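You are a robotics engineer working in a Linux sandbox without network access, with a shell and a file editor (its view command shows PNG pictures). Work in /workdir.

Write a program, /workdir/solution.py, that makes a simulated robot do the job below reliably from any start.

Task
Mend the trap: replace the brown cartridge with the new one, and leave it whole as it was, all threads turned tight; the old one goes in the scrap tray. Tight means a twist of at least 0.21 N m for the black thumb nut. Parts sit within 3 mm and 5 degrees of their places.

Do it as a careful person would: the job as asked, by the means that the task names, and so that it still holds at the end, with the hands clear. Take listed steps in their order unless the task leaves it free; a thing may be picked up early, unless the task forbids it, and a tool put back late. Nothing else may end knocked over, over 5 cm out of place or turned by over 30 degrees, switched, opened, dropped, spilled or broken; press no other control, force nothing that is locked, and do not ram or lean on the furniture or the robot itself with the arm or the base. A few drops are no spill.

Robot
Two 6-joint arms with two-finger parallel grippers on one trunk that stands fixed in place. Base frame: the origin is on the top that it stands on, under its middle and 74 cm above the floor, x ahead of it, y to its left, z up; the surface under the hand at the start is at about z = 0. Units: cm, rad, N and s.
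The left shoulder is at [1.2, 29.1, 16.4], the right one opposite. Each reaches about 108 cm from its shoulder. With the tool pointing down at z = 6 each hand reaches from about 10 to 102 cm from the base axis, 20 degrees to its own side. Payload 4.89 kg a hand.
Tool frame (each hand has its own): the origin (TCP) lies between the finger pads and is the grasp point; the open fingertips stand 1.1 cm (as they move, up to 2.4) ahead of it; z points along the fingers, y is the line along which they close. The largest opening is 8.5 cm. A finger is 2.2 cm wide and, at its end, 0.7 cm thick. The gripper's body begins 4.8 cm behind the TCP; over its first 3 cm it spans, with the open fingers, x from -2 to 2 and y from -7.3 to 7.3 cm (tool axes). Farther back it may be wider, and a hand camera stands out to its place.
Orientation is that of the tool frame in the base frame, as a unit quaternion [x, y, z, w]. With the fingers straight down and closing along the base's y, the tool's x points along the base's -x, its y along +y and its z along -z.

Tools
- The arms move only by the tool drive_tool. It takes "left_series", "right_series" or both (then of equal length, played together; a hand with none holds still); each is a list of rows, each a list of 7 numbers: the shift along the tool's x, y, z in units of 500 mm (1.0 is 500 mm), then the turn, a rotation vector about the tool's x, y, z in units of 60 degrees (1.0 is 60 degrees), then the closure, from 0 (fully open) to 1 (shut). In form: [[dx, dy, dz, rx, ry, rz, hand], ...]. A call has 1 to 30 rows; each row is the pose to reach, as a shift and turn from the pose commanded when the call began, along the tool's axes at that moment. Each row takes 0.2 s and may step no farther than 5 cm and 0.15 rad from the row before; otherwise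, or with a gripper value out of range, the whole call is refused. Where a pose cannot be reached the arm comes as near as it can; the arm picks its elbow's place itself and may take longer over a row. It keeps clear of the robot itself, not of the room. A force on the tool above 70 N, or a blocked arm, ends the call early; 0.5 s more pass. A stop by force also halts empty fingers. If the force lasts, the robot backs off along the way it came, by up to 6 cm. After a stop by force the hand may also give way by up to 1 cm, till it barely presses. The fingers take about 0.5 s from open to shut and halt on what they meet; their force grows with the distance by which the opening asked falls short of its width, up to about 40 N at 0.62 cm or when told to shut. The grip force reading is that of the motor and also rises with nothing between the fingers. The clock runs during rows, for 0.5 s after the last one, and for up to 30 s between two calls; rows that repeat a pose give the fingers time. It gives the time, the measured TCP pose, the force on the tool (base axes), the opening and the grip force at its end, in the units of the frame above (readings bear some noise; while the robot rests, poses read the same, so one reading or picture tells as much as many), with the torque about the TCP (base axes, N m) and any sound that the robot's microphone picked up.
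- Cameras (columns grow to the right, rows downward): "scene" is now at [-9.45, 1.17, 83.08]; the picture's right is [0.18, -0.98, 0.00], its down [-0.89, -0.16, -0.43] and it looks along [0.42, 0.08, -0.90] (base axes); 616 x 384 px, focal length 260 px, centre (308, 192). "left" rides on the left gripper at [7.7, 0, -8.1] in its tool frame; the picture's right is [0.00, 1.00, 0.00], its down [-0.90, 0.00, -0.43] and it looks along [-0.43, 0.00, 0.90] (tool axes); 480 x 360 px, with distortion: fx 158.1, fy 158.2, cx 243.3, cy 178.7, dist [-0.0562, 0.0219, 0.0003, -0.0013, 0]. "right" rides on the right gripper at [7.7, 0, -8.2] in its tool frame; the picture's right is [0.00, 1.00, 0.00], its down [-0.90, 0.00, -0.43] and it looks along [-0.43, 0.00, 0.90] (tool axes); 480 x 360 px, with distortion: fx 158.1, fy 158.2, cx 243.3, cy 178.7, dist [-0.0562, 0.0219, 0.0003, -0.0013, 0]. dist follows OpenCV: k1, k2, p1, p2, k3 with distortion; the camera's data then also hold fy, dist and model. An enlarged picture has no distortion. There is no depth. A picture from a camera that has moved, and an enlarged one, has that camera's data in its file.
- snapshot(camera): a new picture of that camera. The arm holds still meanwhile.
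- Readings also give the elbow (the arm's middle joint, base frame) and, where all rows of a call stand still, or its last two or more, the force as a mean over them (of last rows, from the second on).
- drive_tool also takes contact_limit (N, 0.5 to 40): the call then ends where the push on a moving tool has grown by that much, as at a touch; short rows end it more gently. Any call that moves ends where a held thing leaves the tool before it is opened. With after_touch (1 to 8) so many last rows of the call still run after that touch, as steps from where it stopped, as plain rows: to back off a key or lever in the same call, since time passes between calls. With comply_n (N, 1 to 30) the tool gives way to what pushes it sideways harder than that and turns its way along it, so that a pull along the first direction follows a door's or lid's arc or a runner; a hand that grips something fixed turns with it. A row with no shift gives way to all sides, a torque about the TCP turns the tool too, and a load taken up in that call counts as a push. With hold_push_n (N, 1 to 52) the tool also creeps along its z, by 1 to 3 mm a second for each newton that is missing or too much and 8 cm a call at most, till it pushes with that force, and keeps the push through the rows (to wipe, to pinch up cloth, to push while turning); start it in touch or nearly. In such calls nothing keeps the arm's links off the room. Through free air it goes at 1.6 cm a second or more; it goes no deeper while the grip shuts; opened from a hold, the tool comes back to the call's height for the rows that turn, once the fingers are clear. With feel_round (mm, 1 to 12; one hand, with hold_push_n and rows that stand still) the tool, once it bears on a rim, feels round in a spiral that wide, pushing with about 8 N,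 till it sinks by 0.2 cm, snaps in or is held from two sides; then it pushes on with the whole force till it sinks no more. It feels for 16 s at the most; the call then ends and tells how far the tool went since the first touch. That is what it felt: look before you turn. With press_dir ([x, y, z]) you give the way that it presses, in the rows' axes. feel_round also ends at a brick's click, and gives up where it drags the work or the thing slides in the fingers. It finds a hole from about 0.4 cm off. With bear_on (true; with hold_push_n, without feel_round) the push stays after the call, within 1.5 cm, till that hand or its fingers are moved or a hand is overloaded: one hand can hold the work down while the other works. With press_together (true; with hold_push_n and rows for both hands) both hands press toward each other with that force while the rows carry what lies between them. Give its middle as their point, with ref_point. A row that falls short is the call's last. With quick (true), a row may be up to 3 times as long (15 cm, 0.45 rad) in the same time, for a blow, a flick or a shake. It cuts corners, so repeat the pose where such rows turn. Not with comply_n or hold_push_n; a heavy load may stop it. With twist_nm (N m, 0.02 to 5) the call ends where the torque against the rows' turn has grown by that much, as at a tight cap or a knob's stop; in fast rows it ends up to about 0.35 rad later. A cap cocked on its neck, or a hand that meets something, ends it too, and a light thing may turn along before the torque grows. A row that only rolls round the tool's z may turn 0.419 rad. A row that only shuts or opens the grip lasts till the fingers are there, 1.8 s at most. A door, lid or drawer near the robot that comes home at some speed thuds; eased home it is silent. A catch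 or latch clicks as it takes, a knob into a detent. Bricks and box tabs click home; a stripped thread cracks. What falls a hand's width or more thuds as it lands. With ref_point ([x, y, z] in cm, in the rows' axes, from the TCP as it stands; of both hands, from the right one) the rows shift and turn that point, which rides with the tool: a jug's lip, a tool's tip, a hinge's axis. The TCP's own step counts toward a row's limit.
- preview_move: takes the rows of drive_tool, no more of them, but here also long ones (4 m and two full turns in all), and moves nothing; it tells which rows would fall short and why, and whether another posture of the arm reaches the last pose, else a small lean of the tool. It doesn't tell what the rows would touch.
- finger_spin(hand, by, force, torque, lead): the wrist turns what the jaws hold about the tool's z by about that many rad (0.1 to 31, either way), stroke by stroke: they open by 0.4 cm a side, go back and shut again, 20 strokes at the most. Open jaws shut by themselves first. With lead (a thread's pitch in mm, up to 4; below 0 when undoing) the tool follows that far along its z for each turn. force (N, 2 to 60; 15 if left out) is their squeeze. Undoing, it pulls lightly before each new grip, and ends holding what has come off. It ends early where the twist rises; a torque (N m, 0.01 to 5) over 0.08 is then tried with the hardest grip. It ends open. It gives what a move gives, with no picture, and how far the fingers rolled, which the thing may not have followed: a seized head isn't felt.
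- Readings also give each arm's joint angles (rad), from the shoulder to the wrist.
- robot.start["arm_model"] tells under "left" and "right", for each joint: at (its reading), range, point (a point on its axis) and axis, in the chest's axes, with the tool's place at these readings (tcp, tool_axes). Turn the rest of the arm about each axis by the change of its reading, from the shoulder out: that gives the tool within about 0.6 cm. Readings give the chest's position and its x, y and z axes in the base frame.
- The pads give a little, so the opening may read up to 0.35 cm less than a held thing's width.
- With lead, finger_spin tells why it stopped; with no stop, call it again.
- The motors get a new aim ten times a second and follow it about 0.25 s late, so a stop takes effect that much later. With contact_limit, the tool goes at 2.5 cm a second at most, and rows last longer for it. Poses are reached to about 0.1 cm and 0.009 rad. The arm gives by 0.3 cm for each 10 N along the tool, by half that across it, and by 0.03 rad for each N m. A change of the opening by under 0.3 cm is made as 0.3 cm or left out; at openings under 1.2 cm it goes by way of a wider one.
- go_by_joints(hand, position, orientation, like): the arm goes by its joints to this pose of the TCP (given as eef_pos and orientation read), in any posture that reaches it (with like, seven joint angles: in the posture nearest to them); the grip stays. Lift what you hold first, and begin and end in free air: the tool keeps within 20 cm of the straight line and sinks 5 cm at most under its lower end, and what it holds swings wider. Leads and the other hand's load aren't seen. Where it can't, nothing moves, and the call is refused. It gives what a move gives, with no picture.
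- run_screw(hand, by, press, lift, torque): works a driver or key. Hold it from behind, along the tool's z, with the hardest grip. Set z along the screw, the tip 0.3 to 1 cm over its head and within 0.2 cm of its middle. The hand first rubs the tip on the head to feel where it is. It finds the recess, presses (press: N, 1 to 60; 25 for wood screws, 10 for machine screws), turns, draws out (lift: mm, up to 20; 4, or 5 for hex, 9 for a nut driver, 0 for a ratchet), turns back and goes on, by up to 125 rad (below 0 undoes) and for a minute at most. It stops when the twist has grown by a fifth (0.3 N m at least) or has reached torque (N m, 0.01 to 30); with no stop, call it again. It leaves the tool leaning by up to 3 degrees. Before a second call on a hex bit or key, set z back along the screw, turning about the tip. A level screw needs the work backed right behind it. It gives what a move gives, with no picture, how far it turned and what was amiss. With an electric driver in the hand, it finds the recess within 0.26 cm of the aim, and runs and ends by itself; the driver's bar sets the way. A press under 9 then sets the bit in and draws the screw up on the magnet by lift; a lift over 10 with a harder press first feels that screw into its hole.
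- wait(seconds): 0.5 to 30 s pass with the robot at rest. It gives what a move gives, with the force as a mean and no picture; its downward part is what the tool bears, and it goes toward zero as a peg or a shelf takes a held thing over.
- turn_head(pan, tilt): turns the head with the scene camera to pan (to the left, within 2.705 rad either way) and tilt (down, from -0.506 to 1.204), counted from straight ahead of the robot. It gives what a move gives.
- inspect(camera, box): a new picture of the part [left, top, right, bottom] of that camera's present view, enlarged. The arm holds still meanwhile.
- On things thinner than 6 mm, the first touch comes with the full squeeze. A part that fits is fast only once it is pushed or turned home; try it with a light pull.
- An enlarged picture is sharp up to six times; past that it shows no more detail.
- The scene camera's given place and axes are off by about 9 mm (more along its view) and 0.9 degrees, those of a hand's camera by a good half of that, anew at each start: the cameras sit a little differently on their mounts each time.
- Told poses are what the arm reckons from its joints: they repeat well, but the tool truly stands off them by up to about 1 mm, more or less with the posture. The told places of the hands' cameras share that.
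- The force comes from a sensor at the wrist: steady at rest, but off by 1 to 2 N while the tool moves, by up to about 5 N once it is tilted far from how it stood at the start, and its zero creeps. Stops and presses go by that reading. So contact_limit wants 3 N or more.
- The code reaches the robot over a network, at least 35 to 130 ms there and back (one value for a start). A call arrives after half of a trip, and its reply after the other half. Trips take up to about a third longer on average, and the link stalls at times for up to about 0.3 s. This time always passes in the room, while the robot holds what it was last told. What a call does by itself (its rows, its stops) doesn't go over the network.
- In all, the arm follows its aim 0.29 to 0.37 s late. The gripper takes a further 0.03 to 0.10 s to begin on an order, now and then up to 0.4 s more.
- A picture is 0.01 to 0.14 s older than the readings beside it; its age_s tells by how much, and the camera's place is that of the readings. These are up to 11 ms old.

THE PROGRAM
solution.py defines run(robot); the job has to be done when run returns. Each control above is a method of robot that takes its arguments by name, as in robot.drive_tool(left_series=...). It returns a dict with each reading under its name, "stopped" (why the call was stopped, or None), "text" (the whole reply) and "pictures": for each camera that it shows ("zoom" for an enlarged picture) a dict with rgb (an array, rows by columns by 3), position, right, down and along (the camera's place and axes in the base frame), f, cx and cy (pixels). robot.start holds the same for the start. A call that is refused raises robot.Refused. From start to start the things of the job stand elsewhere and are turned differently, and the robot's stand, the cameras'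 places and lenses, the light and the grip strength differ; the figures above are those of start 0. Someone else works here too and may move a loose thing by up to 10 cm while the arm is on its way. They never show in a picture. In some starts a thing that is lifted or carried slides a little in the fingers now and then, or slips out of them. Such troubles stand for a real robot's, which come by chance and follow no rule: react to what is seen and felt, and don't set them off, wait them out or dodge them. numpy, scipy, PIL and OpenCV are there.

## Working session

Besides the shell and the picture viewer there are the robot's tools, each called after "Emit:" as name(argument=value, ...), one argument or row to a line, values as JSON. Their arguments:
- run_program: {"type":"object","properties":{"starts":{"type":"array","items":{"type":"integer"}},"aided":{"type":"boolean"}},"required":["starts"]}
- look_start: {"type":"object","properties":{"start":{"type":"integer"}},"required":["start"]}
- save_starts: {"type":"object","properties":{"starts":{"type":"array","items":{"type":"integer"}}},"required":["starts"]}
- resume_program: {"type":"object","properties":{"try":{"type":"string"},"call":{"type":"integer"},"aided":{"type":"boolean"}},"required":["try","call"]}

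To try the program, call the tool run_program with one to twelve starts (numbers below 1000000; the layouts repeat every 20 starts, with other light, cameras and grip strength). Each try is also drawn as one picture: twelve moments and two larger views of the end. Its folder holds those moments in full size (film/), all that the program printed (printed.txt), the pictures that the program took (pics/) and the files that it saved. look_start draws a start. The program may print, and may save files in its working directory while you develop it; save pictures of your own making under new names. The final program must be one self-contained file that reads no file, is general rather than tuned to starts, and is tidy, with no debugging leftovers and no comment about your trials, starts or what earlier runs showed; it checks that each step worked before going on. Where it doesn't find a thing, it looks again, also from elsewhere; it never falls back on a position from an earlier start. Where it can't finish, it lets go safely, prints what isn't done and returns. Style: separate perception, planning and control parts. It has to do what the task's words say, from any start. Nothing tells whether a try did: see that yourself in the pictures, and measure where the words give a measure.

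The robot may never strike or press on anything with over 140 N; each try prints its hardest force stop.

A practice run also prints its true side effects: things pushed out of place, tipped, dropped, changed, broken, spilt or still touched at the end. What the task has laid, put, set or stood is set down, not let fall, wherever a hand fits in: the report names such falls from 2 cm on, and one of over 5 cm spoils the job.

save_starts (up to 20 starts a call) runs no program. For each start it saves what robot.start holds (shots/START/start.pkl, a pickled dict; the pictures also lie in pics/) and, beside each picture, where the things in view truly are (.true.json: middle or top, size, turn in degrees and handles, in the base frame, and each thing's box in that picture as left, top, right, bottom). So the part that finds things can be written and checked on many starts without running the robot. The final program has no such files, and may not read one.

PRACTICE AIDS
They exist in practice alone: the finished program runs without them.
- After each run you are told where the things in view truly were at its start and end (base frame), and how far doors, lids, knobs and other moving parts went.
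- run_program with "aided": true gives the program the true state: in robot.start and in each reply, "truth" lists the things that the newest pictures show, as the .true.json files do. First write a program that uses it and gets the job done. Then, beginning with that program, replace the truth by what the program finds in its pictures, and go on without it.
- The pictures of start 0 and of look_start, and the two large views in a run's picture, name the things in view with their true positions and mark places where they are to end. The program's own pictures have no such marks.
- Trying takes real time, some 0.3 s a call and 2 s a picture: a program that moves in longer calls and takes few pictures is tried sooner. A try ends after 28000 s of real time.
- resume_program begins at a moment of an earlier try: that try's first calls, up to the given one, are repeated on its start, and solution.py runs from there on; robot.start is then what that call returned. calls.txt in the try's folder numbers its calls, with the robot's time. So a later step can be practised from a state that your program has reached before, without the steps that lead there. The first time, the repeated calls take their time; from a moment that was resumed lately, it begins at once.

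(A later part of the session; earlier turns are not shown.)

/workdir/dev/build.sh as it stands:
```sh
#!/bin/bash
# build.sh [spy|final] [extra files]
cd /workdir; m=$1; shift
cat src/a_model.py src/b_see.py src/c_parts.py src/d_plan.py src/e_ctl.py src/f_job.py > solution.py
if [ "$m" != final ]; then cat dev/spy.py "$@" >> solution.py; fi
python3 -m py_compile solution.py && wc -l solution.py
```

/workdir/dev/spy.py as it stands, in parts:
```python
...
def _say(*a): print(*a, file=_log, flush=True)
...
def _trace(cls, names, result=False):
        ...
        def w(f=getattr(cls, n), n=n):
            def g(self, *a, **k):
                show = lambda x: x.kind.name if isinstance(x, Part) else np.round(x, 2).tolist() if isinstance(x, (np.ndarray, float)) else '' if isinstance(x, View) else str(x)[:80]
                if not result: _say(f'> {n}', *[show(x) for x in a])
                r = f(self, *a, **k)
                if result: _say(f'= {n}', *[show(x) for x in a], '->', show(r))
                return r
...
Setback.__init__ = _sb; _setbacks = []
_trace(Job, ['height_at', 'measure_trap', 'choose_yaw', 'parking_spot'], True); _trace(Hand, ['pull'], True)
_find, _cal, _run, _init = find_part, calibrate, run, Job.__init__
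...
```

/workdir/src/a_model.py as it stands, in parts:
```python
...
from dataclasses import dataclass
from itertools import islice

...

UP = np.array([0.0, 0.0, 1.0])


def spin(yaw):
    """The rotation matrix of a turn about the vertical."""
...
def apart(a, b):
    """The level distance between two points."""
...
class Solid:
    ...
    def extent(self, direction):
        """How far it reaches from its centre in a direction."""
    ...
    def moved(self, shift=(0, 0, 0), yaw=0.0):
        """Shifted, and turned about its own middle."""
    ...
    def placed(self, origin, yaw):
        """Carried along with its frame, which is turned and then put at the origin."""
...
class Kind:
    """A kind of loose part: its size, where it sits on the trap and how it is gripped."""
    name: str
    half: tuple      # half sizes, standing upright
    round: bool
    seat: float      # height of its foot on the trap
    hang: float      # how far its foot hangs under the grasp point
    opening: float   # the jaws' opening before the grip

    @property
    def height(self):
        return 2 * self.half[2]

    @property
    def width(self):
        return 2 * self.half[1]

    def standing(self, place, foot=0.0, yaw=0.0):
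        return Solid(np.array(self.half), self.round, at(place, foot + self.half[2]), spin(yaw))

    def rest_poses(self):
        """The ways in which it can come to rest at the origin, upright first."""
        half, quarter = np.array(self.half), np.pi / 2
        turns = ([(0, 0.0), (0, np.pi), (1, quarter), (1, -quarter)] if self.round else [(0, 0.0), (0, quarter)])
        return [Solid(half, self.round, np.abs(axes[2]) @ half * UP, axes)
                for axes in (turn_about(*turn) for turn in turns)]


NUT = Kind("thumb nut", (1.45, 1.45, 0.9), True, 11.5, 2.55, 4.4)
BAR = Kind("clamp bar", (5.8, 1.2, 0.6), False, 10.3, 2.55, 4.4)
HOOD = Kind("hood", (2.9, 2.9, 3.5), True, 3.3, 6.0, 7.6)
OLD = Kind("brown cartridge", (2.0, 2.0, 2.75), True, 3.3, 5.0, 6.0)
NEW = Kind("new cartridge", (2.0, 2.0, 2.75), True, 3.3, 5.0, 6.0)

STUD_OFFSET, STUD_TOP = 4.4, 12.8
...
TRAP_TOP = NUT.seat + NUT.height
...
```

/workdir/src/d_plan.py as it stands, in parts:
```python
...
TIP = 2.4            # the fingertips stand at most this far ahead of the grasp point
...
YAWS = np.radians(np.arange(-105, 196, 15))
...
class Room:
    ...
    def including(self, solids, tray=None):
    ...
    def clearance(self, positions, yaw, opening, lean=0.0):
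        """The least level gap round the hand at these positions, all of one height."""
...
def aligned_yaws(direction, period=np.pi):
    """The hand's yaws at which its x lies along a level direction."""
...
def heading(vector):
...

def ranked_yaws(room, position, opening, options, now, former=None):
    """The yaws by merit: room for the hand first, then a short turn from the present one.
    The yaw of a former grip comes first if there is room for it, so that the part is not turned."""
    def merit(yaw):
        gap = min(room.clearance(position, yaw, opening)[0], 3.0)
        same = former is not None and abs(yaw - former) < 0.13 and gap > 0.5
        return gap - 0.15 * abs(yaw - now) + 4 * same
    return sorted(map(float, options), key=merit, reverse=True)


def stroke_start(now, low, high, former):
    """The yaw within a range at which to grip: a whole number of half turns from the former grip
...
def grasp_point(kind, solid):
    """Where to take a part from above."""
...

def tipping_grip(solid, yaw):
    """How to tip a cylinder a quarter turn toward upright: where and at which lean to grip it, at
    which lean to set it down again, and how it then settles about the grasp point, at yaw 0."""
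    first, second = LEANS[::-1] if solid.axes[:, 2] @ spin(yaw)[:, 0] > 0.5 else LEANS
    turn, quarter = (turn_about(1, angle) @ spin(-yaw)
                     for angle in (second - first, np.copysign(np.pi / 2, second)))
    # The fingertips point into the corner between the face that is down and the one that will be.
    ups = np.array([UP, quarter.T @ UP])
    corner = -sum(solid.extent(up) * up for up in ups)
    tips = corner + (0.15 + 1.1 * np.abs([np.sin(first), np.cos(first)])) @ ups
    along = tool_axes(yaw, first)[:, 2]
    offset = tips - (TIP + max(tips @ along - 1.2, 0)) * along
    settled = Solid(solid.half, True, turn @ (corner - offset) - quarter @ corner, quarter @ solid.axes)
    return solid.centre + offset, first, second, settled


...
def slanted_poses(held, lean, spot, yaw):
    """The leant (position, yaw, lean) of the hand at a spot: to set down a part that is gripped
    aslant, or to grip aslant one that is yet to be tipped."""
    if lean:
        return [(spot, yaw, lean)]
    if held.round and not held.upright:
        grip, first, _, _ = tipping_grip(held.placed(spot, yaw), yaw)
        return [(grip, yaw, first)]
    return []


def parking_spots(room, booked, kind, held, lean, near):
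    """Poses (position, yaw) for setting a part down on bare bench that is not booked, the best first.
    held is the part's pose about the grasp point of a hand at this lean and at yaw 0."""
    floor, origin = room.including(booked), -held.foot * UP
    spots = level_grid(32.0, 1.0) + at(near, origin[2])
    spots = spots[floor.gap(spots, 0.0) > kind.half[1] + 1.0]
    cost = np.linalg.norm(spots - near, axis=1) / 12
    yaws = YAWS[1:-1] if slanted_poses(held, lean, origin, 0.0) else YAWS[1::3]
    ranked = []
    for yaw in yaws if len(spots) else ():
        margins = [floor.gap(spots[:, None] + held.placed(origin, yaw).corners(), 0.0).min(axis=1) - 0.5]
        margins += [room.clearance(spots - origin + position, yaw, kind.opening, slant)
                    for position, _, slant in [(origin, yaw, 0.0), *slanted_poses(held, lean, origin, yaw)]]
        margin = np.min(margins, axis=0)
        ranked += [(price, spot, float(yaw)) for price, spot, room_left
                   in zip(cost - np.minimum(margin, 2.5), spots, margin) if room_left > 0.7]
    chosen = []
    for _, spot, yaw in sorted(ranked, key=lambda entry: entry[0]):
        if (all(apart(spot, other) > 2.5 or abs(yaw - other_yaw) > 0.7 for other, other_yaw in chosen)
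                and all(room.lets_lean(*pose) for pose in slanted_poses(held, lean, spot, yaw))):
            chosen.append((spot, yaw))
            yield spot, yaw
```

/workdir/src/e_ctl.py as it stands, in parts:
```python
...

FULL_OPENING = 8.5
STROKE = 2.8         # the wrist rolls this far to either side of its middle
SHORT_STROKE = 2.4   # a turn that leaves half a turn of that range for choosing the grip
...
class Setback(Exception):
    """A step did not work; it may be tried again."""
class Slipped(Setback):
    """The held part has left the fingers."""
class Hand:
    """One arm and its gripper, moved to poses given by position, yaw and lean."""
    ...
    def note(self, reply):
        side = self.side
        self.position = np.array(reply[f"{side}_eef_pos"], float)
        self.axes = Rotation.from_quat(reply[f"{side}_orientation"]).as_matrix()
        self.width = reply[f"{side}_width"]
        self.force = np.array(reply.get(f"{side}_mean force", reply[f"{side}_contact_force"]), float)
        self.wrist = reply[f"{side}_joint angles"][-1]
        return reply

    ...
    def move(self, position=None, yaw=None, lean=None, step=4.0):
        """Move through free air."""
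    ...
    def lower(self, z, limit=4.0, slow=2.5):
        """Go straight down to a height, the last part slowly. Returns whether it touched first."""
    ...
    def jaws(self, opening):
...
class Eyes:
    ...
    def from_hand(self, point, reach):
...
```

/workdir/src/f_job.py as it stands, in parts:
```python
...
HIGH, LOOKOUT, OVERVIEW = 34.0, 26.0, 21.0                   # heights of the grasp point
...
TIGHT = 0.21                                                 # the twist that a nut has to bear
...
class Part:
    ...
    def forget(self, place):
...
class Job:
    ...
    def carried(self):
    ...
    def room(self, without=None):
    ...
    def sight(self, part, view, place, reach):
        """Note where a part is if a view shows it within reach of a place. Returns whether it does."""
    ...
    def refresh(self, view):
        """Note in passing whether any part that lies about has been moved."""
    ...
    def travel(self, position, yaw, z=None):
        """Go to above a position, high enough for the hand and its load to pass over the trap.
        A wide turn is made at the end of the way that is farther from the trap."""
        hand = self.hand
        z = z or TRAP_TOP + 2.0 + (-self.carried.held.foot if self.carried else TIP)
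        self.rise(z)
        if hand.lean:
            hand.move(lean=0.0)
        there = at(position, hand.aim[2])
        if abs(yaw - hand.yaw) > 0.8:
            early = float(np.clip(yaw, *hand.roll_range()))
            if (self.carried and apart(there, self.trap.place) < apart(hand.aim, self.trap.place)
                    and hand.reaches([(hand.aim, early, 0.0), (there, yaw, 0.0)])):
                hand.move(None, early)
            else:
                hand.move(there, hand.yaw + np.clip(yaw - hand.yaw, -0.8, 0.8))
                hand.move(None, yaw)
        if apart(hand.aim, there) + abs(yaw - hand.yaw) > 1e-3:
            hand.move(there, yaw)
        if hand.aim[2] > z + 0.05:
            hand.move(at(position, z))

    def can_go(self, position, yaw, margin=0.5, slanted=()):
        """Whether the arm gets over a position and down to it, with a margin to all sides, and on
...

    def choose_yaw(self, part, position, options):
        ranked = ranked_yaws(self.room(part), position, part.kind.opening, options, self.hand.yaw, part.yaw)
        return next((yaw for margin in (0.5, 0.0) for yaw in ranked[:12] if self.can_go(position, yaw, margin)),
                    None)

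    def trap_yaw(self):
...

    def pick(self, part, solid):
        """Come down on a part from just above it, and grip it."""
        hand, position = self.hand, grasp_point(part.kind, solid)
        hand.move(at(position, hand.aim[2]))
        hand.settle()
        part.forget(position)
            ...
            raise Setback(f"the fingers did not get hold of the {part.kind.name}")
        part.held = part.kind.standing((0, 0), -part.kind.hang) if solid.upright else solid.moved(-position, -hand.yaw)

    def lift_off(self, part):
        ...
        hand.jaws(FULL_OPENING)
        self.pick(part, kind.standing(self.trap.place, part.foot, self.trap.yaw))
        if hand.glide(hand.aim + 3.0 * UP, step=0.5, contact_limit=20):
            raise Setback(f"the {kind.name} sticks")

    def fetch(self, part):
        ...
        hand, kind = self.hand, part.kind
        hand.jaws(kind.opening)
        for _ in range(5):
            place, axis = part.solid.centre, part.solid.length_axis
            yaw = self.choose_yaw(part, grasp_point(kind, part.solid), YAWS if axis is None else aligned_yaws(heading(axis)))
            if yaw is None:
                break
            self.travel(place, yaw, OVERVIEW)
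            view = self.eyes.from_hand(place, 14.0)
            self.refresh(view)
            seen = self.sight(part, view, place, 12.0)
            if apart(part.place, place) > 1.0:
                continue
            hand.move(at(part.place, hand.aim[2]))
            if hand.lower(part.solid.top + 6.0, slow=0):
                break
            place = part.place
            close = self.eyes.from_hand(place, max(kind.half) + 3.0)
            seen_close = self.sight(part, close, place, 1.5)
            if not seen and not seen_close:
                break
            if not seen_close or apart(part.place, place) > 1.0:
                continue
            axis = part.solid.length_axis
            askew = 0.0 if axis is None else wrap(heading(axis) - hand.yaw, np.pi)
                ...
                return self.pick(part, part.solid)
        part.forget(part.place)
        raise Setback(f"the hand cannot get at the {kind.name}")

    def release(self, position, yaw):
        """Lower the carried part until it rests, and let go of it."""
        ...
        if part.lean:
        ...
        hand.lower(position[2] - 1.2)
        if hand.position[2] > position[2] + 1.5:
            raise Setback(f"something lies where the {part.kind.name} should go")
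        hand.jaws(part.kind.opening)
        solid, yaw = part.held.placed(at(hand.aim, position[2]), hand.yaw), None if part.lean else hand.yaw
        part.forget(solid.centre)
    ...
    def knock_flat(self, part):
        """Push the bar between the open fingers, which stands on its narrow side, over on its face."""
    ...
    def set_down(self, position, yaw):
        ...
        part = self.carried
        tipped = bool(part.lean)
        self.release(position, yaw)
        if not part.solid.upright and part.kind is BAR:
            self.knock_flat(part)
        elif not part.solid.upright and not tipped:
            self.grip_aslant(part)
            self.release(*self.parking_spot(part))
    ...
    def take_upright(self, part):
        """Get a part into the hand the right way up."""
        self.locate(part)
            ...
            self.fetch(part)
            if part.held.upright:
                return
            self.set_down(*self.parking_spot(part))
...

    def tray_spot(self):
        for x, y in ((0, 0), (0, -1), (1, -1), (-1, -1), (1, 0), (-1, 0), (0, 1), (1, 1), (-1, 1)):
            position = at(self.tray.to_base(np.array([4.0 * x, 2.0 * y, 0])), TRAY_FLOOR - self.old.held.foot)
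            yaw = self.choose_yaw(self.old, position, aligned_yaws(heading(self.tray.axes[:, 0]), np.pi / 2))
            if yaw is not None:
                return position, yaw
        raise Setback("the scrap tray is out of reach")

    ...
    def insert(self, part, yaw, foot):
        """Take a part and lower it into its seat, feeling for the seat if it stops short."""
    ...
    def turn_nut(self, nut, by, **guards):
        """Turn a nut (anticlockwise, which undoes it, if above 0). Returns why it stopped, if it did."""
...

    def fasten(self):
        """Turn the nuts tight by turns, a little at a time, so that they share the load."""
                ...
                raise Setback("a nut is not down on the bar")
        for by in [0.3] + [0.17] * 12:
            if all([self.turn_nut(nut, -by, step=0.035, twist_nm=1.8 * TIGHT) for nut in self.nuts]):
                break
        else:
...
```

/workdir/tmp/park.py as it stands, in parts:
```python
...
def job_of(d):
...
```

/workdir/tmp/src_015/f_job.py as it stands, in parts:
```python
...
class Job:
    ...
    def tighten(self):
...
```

View /workdir/tmp/a.png

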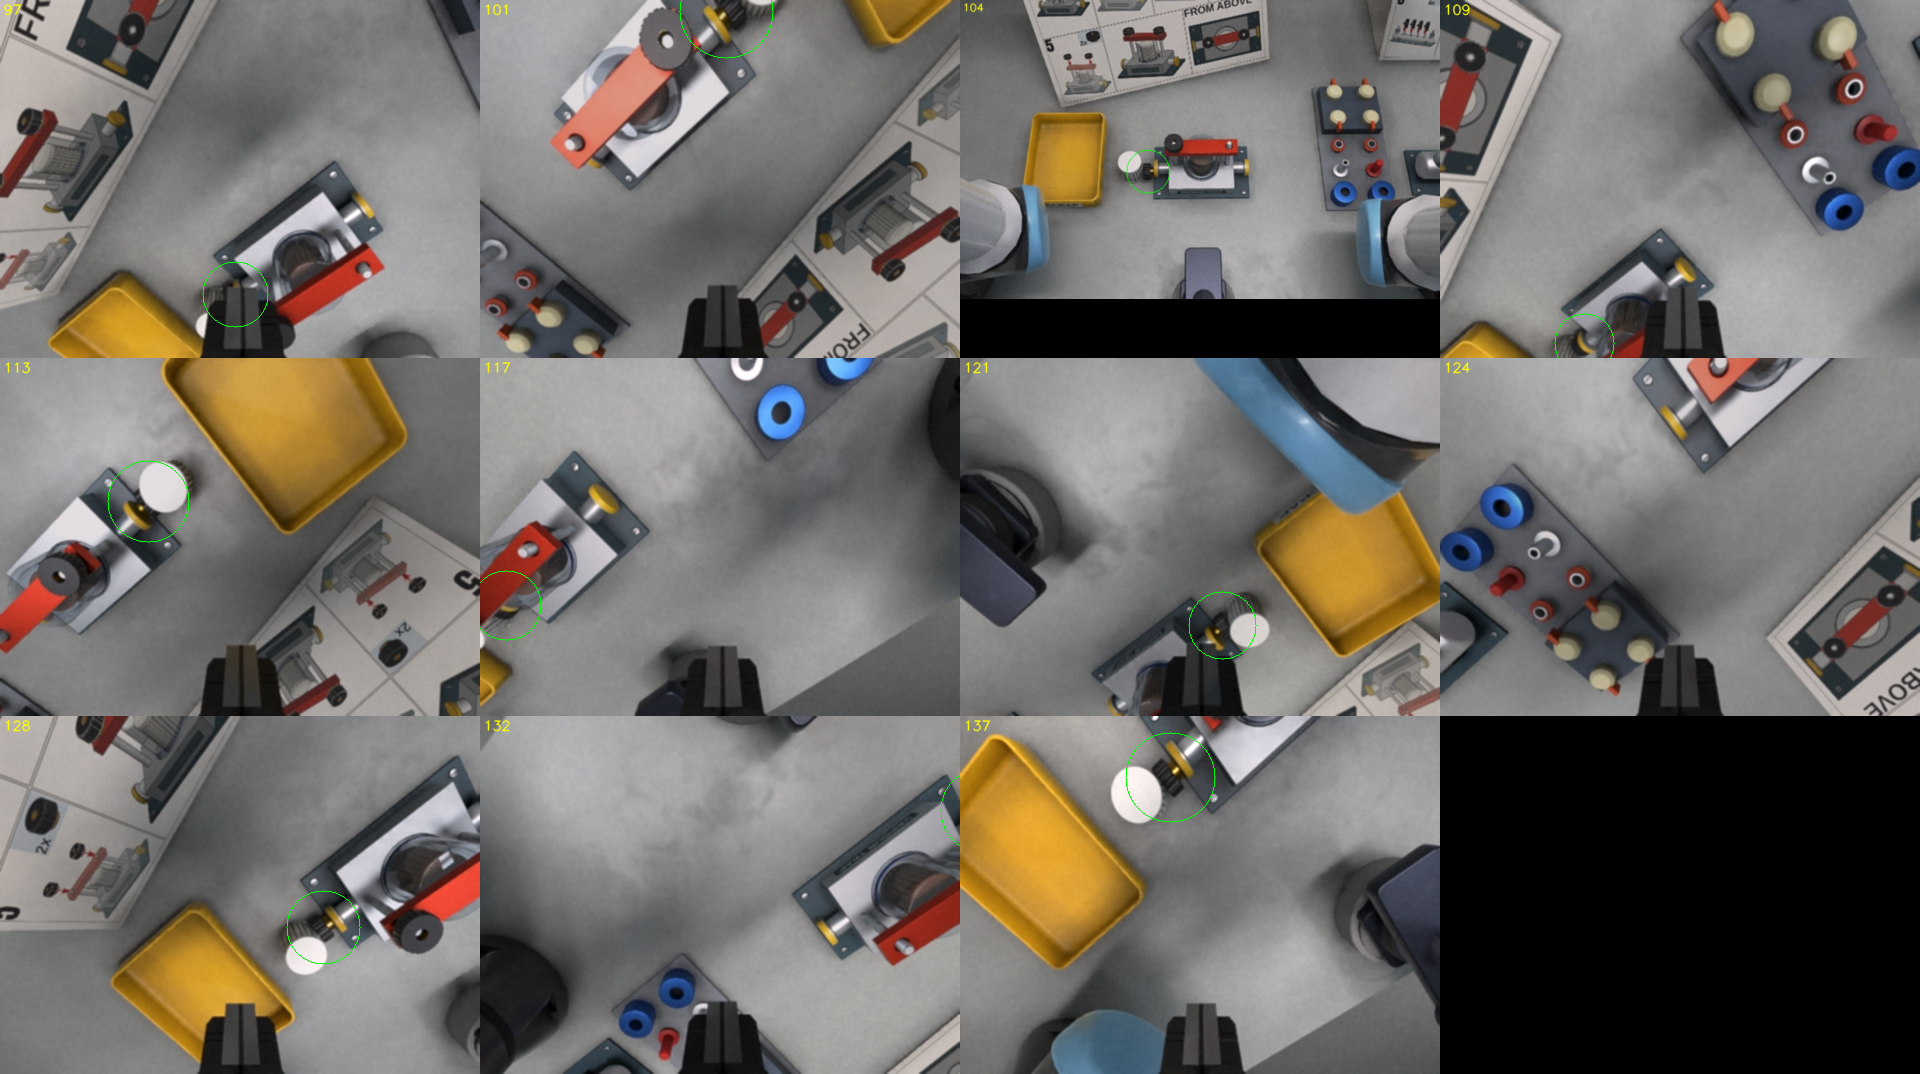

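```bash
cd /workdir && cat > tmp/e2.py <<'E'
import sys; sys.path.insert(0,'dev'); from sub import sub
sub('a_model','''    opening: float   # the jaws' opening before the grip

''','\n')
sub('a_model','''        return 2 * self.half[1]

''','''        return 2 * self.half[1]

    @property
    def opening(self):
        return self.width + PLAY

    @property
    def slide(self):
        """How far it may slide down in the fingers and still be held."""
        return max(1.5, self.half[2])

''')
sub('a_model','''UP = np.array([0.0, 0.0, 1.0])
''','''UP = np.array([0.0, 0.0, 1.0])
FULL_OPENING = 8.5
PLAY, LEAST_PLAY = 1.7, 0.7     # how much wider than a part the jaws open, and in a tight spot
''')
sub('a_model','11.5, 2.55, 4.4)','11.5, 2.55)'); sub('a_model','10.3, 2.55, 4.4)','10.3, 2.55)'); sub('a_model','6.0, 7.6)','6.0)')
sub('a_model','''5.0, 6.0)
NEW''','''5.0)
NEW'''); sub('a_model','5.0, 6.0)','5.0)')
sub('e_ctl','FULL_OPENING = 8.5\n','')
sub('e_ctl','''        self.wrist = reply''','''        self.twist = reply[f"{side}_torque"][2]
        self.wrist = reply''')
sub('d_plan','''def ranked_yaws(room, position, opening, options, now, former=None):
    """The yaws by merit: room for the hand first, then a short turn from the present one.
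    The yaw of a former grip comes first if there is room for it, so that the part is not turned."""
    def merit(yaw):
        gap = min(room.clearance(position, yaw, opening)[0], 3.0)
        same = former is not None and abs(yaw - former) < 0.13 and gap > 0.5
        return gap - 0.15 * abs(yaw - now) + 4 * same
    return sorted(map(float, options), key=merit, reverse=True)


''','')
sub('d_plan','''def tipping_grip(solid, yaw):''','''def opening_for(solid, yaw=0.0, play=PLAY):
    return min(2 * solid.extent(spin(yaw)[:, 1]) + play, FULL_OPENING)


@dataclass
class Grip:
    """A pose of the upright hand round a part; the higher its rank, the more of a makeshift it is."""
    position: np.ndarray
    yaw: float
    opening: float
    rank: int = 0

    def distance(self, other):
        return apart(self.position, other.position) + 4 * abs(self.yaw - other.yaw) + abs(self.rank - other.rank)


def grips(kind, solid):
    """The ways of taking a part: across its middle or else by its ends, the jaws wide or just open."""
    middle, axis = grasp_point(kind, solid), solid.length_axis
    plain = [(middle, yaw) for yaw in (YAWS if axis is None else aligned_yaws(heading(axis)))]
    if kind is BAR:
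        endwise = [(middle + side * STUD_OFFSET * axis, yaw) for _, yaw in plain for side in (-1, 1)]
    else:
        endwise = [] if axis is None else [(middle, yaw) for yaw in aligned_yaws(heading(axis) + np.pi / 2)]
    return [Grip(position, float(yaw), opening_for(solid, yaw, play), rank)
            for rank, (poses, play) in enumerate(product((plain, endwise), (PLAY, LEAST_PLAY)))
            for position, yaw in poses]


def ranked_grips(room, options, now, former):
    """The grips by merit: room for the hand first, then their rank, then a short turn from the present
    yaw. The yaw of a former grip is preferred, so that the part is not turned."""
    def merit(grip):
        gap = min(room.clearance(grip.position, grip.yaw, grip.opening)[0], 3.0)
        same = former is not None and abs(grip.yaw - former) < 0.13 and gap > 0.5
        return (-grip.rank if gap > 0.3 else -np.inf), gap - 0.15 * abs(grip.yaw - now) + 4 * same
    return sorted(options, key=merit, reverse=True)


def to_be_tipped(held):
    """Whether a part is a cylinder that is not upright, and is held so that a lean of the hand tips it."""
    return held.round and not held.upright and abs(held.axes[1, 2]) < 0.5


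def tipping_grip(solid, yaw):''')
sub('a_model','import islice','import islice, product')
sub('d_plan','    if held.round and not held.upright:','    if to_be_tipped(held):')
sub('d_plan','yaw, kind.opening, slant)','yaw, opening_for(held), slant)')
sub('f_job','''        z = z or TRAP_TOP + 2.0 + (-self.carried.held.foot if self.carried else TIP)
''','''        z = z or TRAP_TOP + 0.5 + (load.kind.slide - load.held.foot if load else TIP + 1.5)
''')
sub('f_job','''from the trap."""
        hand = self.hand
''','''from the trap."""
        hand, load = self.hand, self.carried
''')
sub('f_job','if (self.carried and apart(there','if (load and apart(there')
sub('f_job','''    def choose_yaw(self, part, position, options):
        ranked = ranked_yaws(self.room(part), position, part.kind.opening, options, self.hand.yaw, part.yaw)
        return next((yaw for margin in (0.5, 0.0) for yaw in ranked[:12] if self.can_go(position, yaw, margin)),
                    None)
''','''    def choose(self, part, options):
        """The best of these grips of a part that is in reach, if there is any."""
        ranked = ranked_grips(self.room(part), options, self.hand.yaw, part.yaw)
        return next((grip for margin in (0.5, 0.0) for grip in ranked[:12]
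                     if self.can_go(grip.position, grip.yaw, margin)), None)
''')
sub('f_job','''    def pick(self, part, solid):
        """Come down on a part from just above it, and grip it."""
        hand, position = self.hand, grasp_point(part.kind, solid)
''','''    def pick(self, part, solid, position):
        """Come down on a part from just above it, and grip it."""
        hand = self.hand
''')
sub('f_job','part.kind.standing((0, 0), -part.kind.hang) if solid.upright else solid.moved(-position, -hand.yaw)','solid.moved(-position).placed(0.0, -hand.yaw)')
sub('f_job','''        self.pick(part, kind.standing(self.trap.place, part.foot, self.trap.yaw))
''','''        solid = kind.standing(self.trap.place, part.foot, self.trap.yaw)
        self.pick(part, solid, grasp_point(kind, solid))
''')
s=open('src/f_job.py').read(); a=s.index('        hand.jaws(kind.opening)\n        for _ in range(5):'); b=s.index('        part.forget(part.place)\n        raise Setback(f"the hand cannot')
s=s[:a]+'''        for _ in range(5):
            place, grip = part.solid.centre, self.choose(part, grips(kind, part.solid))
            if grip is None:
                break
            hand.jaws(grip.opening)
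            self.travel(grip.position, grip.yaw, OVERVIEW)
            view = self.eyes.from_hand(place, 14.0)
            self.refresh(view)
            seen = self.sight(part, view, place, 12.0)
            if apart(part.place, place) > 1.0:
                continue
            if hand.lower(part.solid.top + 6.0, slow=0):
                break
            if self.sight(part, self.eyes.from_hand(part.place, max(kind.half) + 3.0), part.place, 1.5):
                exact = min(grips(kind, part.solid), key=grip.distance)
                if exact.distance(grip) < 1.5 and abs(exact.opening - grip.opening) < 0.1:
                    if exact.yaw != hand.yaw:
                        hand.move(None, exact.yaw)
                    return self.pick(part, part.solid, exact.position)
            elif not seen:
                break
'''+s[b:]; open('src/f_job.py','w').write(s)
sub('f_job','''        if hand.position[2] > position[2] + 1.5:
            raise''','''        if hand.position[2] > position[2] + part.kind.slide:
            self.bench = self.bench.including([part.held.placed(hand.position, yaw)])
            raise''')
sub('f_job','''        hand.jaws(part.kind.opening)
        solid, yaw''','''        hand.jaws(opening_for(part.held))
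        solid, yaw''')
sub('f_job','''        tipped = bool(part.lean)
        self.release(position, yaw)
        if not part.solid.upright and part.kind is BAR:
            self.knock_flat(part)
        elif not part.solid.upright and not tipped:
''','''        tip = to_be_tipped(part.held) and not part.lean
        self.release(position, yaw)
        if not part.solid.upright and part.kind is BAR:
            self.knock_flat(part)
        elif tip:
''')
sub('f_job','''        """Get a part into the hand the right way up."""''','''        """Get a part into the hand by its middle and the right way up."""''')
sub('f_job','            if part.held.upright:\n','            if part.held.upright and apart(part.held.centre, (0, 0)) < 0.5:\n')
sub('f_job','''            yaw = self.choose_yaw(self.old, position, aligned_yaws(heading(self.tray.axes[:, 0]), np.pi / 2))
            if yaw is not None:
                return position, yaw
''','''            grip = self.choose(self.old, [Grip(position, float(yaw), opening_for(held)) for yaw in yaws])
            if grip:
                return position, grip.yaw
''')
sub('f_job','''    def tray_spot(self):
''','''    def tray_spot(self):
        held, yaws = self.old.held, aligned_yaws(heading(self.tray.axes[:, 0]), np.pi / 2)
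''')
sub('f_job','TRAY_FLOOR - self.old.held.foot','TRAY_FLOOR - held.foot')
sub('f_job','''        for by in [0.3] + [0.17] * 12:
            if all([self.turn_nut(nut, -by, step=0.035, twist_nm=1.8 * TIGHT) for nut in self.nuts]):
''','''        for by in [0.3] + [0.17] * 20:
            if all([self.tighten(nut, by) for nut in self.nuts]):
''')
sub('f_job','''    def fasten(self):''','''    def tighten(self, nut, by):
        """Turn a nut a little further. Returns whether it bears well over the twist that is asked for."""
        return self.turn_nut(nut, -by, step=0.035, twist_nm=1.8 * TIGHT) or self.hand.twist > 1.6 * TIGHT

    def fasten(self):''')
sub('/workdir/dev/spy.py',"'choose_yaw'","'choose'")
sub('/workdir/dev/spy.py',"else '' if isinstance(x, View)","else '' if isinstance(x, (View, Solid)) or isinstance(x, list) and len(x) > 3 else f'{np.round(x.position, 1).tolist()} {x.yaw:.2f} w{x.opening:.1f} r{x.rank}' if isinstance(x, Grip)")
E
python3 tmp/e2.py && dev/build.sh spy dev/slips.py && cat > tmp/gr.py <<'E'
from park import *
J=job_of('runs/021_start34')
def top(part,solid):
    part.foot=None; part.solid=solid; room=J.room(part)
    for q in ranked_grips(room,grips(part.kind,solid),0.0,None)[:4]: print(part.kind.name,np.round(q.position,1),round(q.yaw,2),round(q.opening,1),q.rank,room.clearance(q.position,q.yaw,q.opening).round(2))
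for n in J.nuts: n.foot=None
top(J.bar,BAR.standing((21.9,-8.4),0,np.pi/2)); top(J.bar,BAR.standing((21.9,-5.4),0,np.pi/2));J.bar.solid=None; J.hood.foot=J.old.foot=None
top(J.new,NEW.rest_poses()[2].moved((36.8,-3,0),1.37)); top(J.new,NEW.rest_poses()[2].moved((35.3,-3,0),1.57))
E
python3 tmp/gr.py
```

```text
1894 solution.py
clamp bar [ 21.9 -12.8   2.6] -1.57 3.1 3 [-1.]
clamp bar [ 21.9 -12.8   2.6] 1.57 3.1 3 [-1.]
clamp bar [ 21.9 -12.8   2.6] -1.57 4.1 2 [-2.]
clamp bar [ 21.9 -12.8   2.6] 1.57 4.1 2 [-2.]
clamp bar [21.9 -5.4  2.6] -1.57 3.1 1 [-3.]
clamp bar [21.9 -5.4  2.6] 1.57 3.1 1 [-3.]
clamp bar [21.9 -9.8  2.6] -1.57 3.1 3 [-3.]
clamp bar [21.9 -1.   2.6] -1.57 3.1 3 [-3.]
new cartridge [36.8 -3.   3.2] 2.94 7.2 2 [1.5]
new cartridge [36.8 -3.   3.2] 2.94 6.2 3 [1.5]
new cartridge [36.8 -3.   3.2] -0.2 7.2 2 [-0.5]
new cartridge [36.8 -3.   3.2] -0.2 6.2 3 [-0.5]
new cartridge [35.3 -3.   3.2] 3.14 7.2 2 [0.5]
new cartridge [35.3 -3.   3.2] 3.14 6.2 3 [0.5]
new cartridge [35.3 -3.   3.2] -0.0 7.2 2 [-0.71]
new cartridge [35.3 -3.   3.2] -0.0 6.2 3 [-0.71]
```

```bash
cd /workdir && cat > dev/slips2.py <<'E'

_glide = Hand.glide
def _glide2(self, position=None, yaw=None, lean=None, *a, **k):
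    J = _spy.job; part = J.carried if hasattr(J, 'parts') else None
    if not hasattr(J, 'rng') and part:
        J.rng = np.random.default_rng(int(abs(J.robot.start['pictures']['scene']['rgb'][::7, ::7].astype(float).sum())) % 100000)
        J.left_cm = {J.parts[i]: J.rng.uniform(2, 32 if i > 3 else 64) for i in J.rng.choice(6, 2, replace=False)}
    if part and self.held_width and position is not None and part in J.left_cm and 'hold_push_n' not in k:
        d = np.linalg.norm(position - self.aim)
        if d > J.left_cm[part] and d > 1.5:
            f = max(J.left_cm.pop(part), 0.1) / d
            stopped = _glide(self, self.aim + f * (position - self.aim), self.yaw + f * ((self.yaw if yaw is None else yaw) - self.yaw), self.lean + f * ((self.lean if lean is None else lean) - self.lean), *a, **k)
            if stopped: return stopped
            _say('DROP', part.kind.name, np.round(self.aim, 1)); self.jaws(self.width + 1.0); self.jaws(0)
            raise Slipped(f'injected {part.kind.name[:5]} z{self.aim[2]:.0f}')
        J.left_cm[part] -= d
    return _glide(self, position, yaw, lean, *a, **k)
Hand.glide = _glide2
E
dev/build.sh spy dev/slips2.py
```

```text
1893 solution.py
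```

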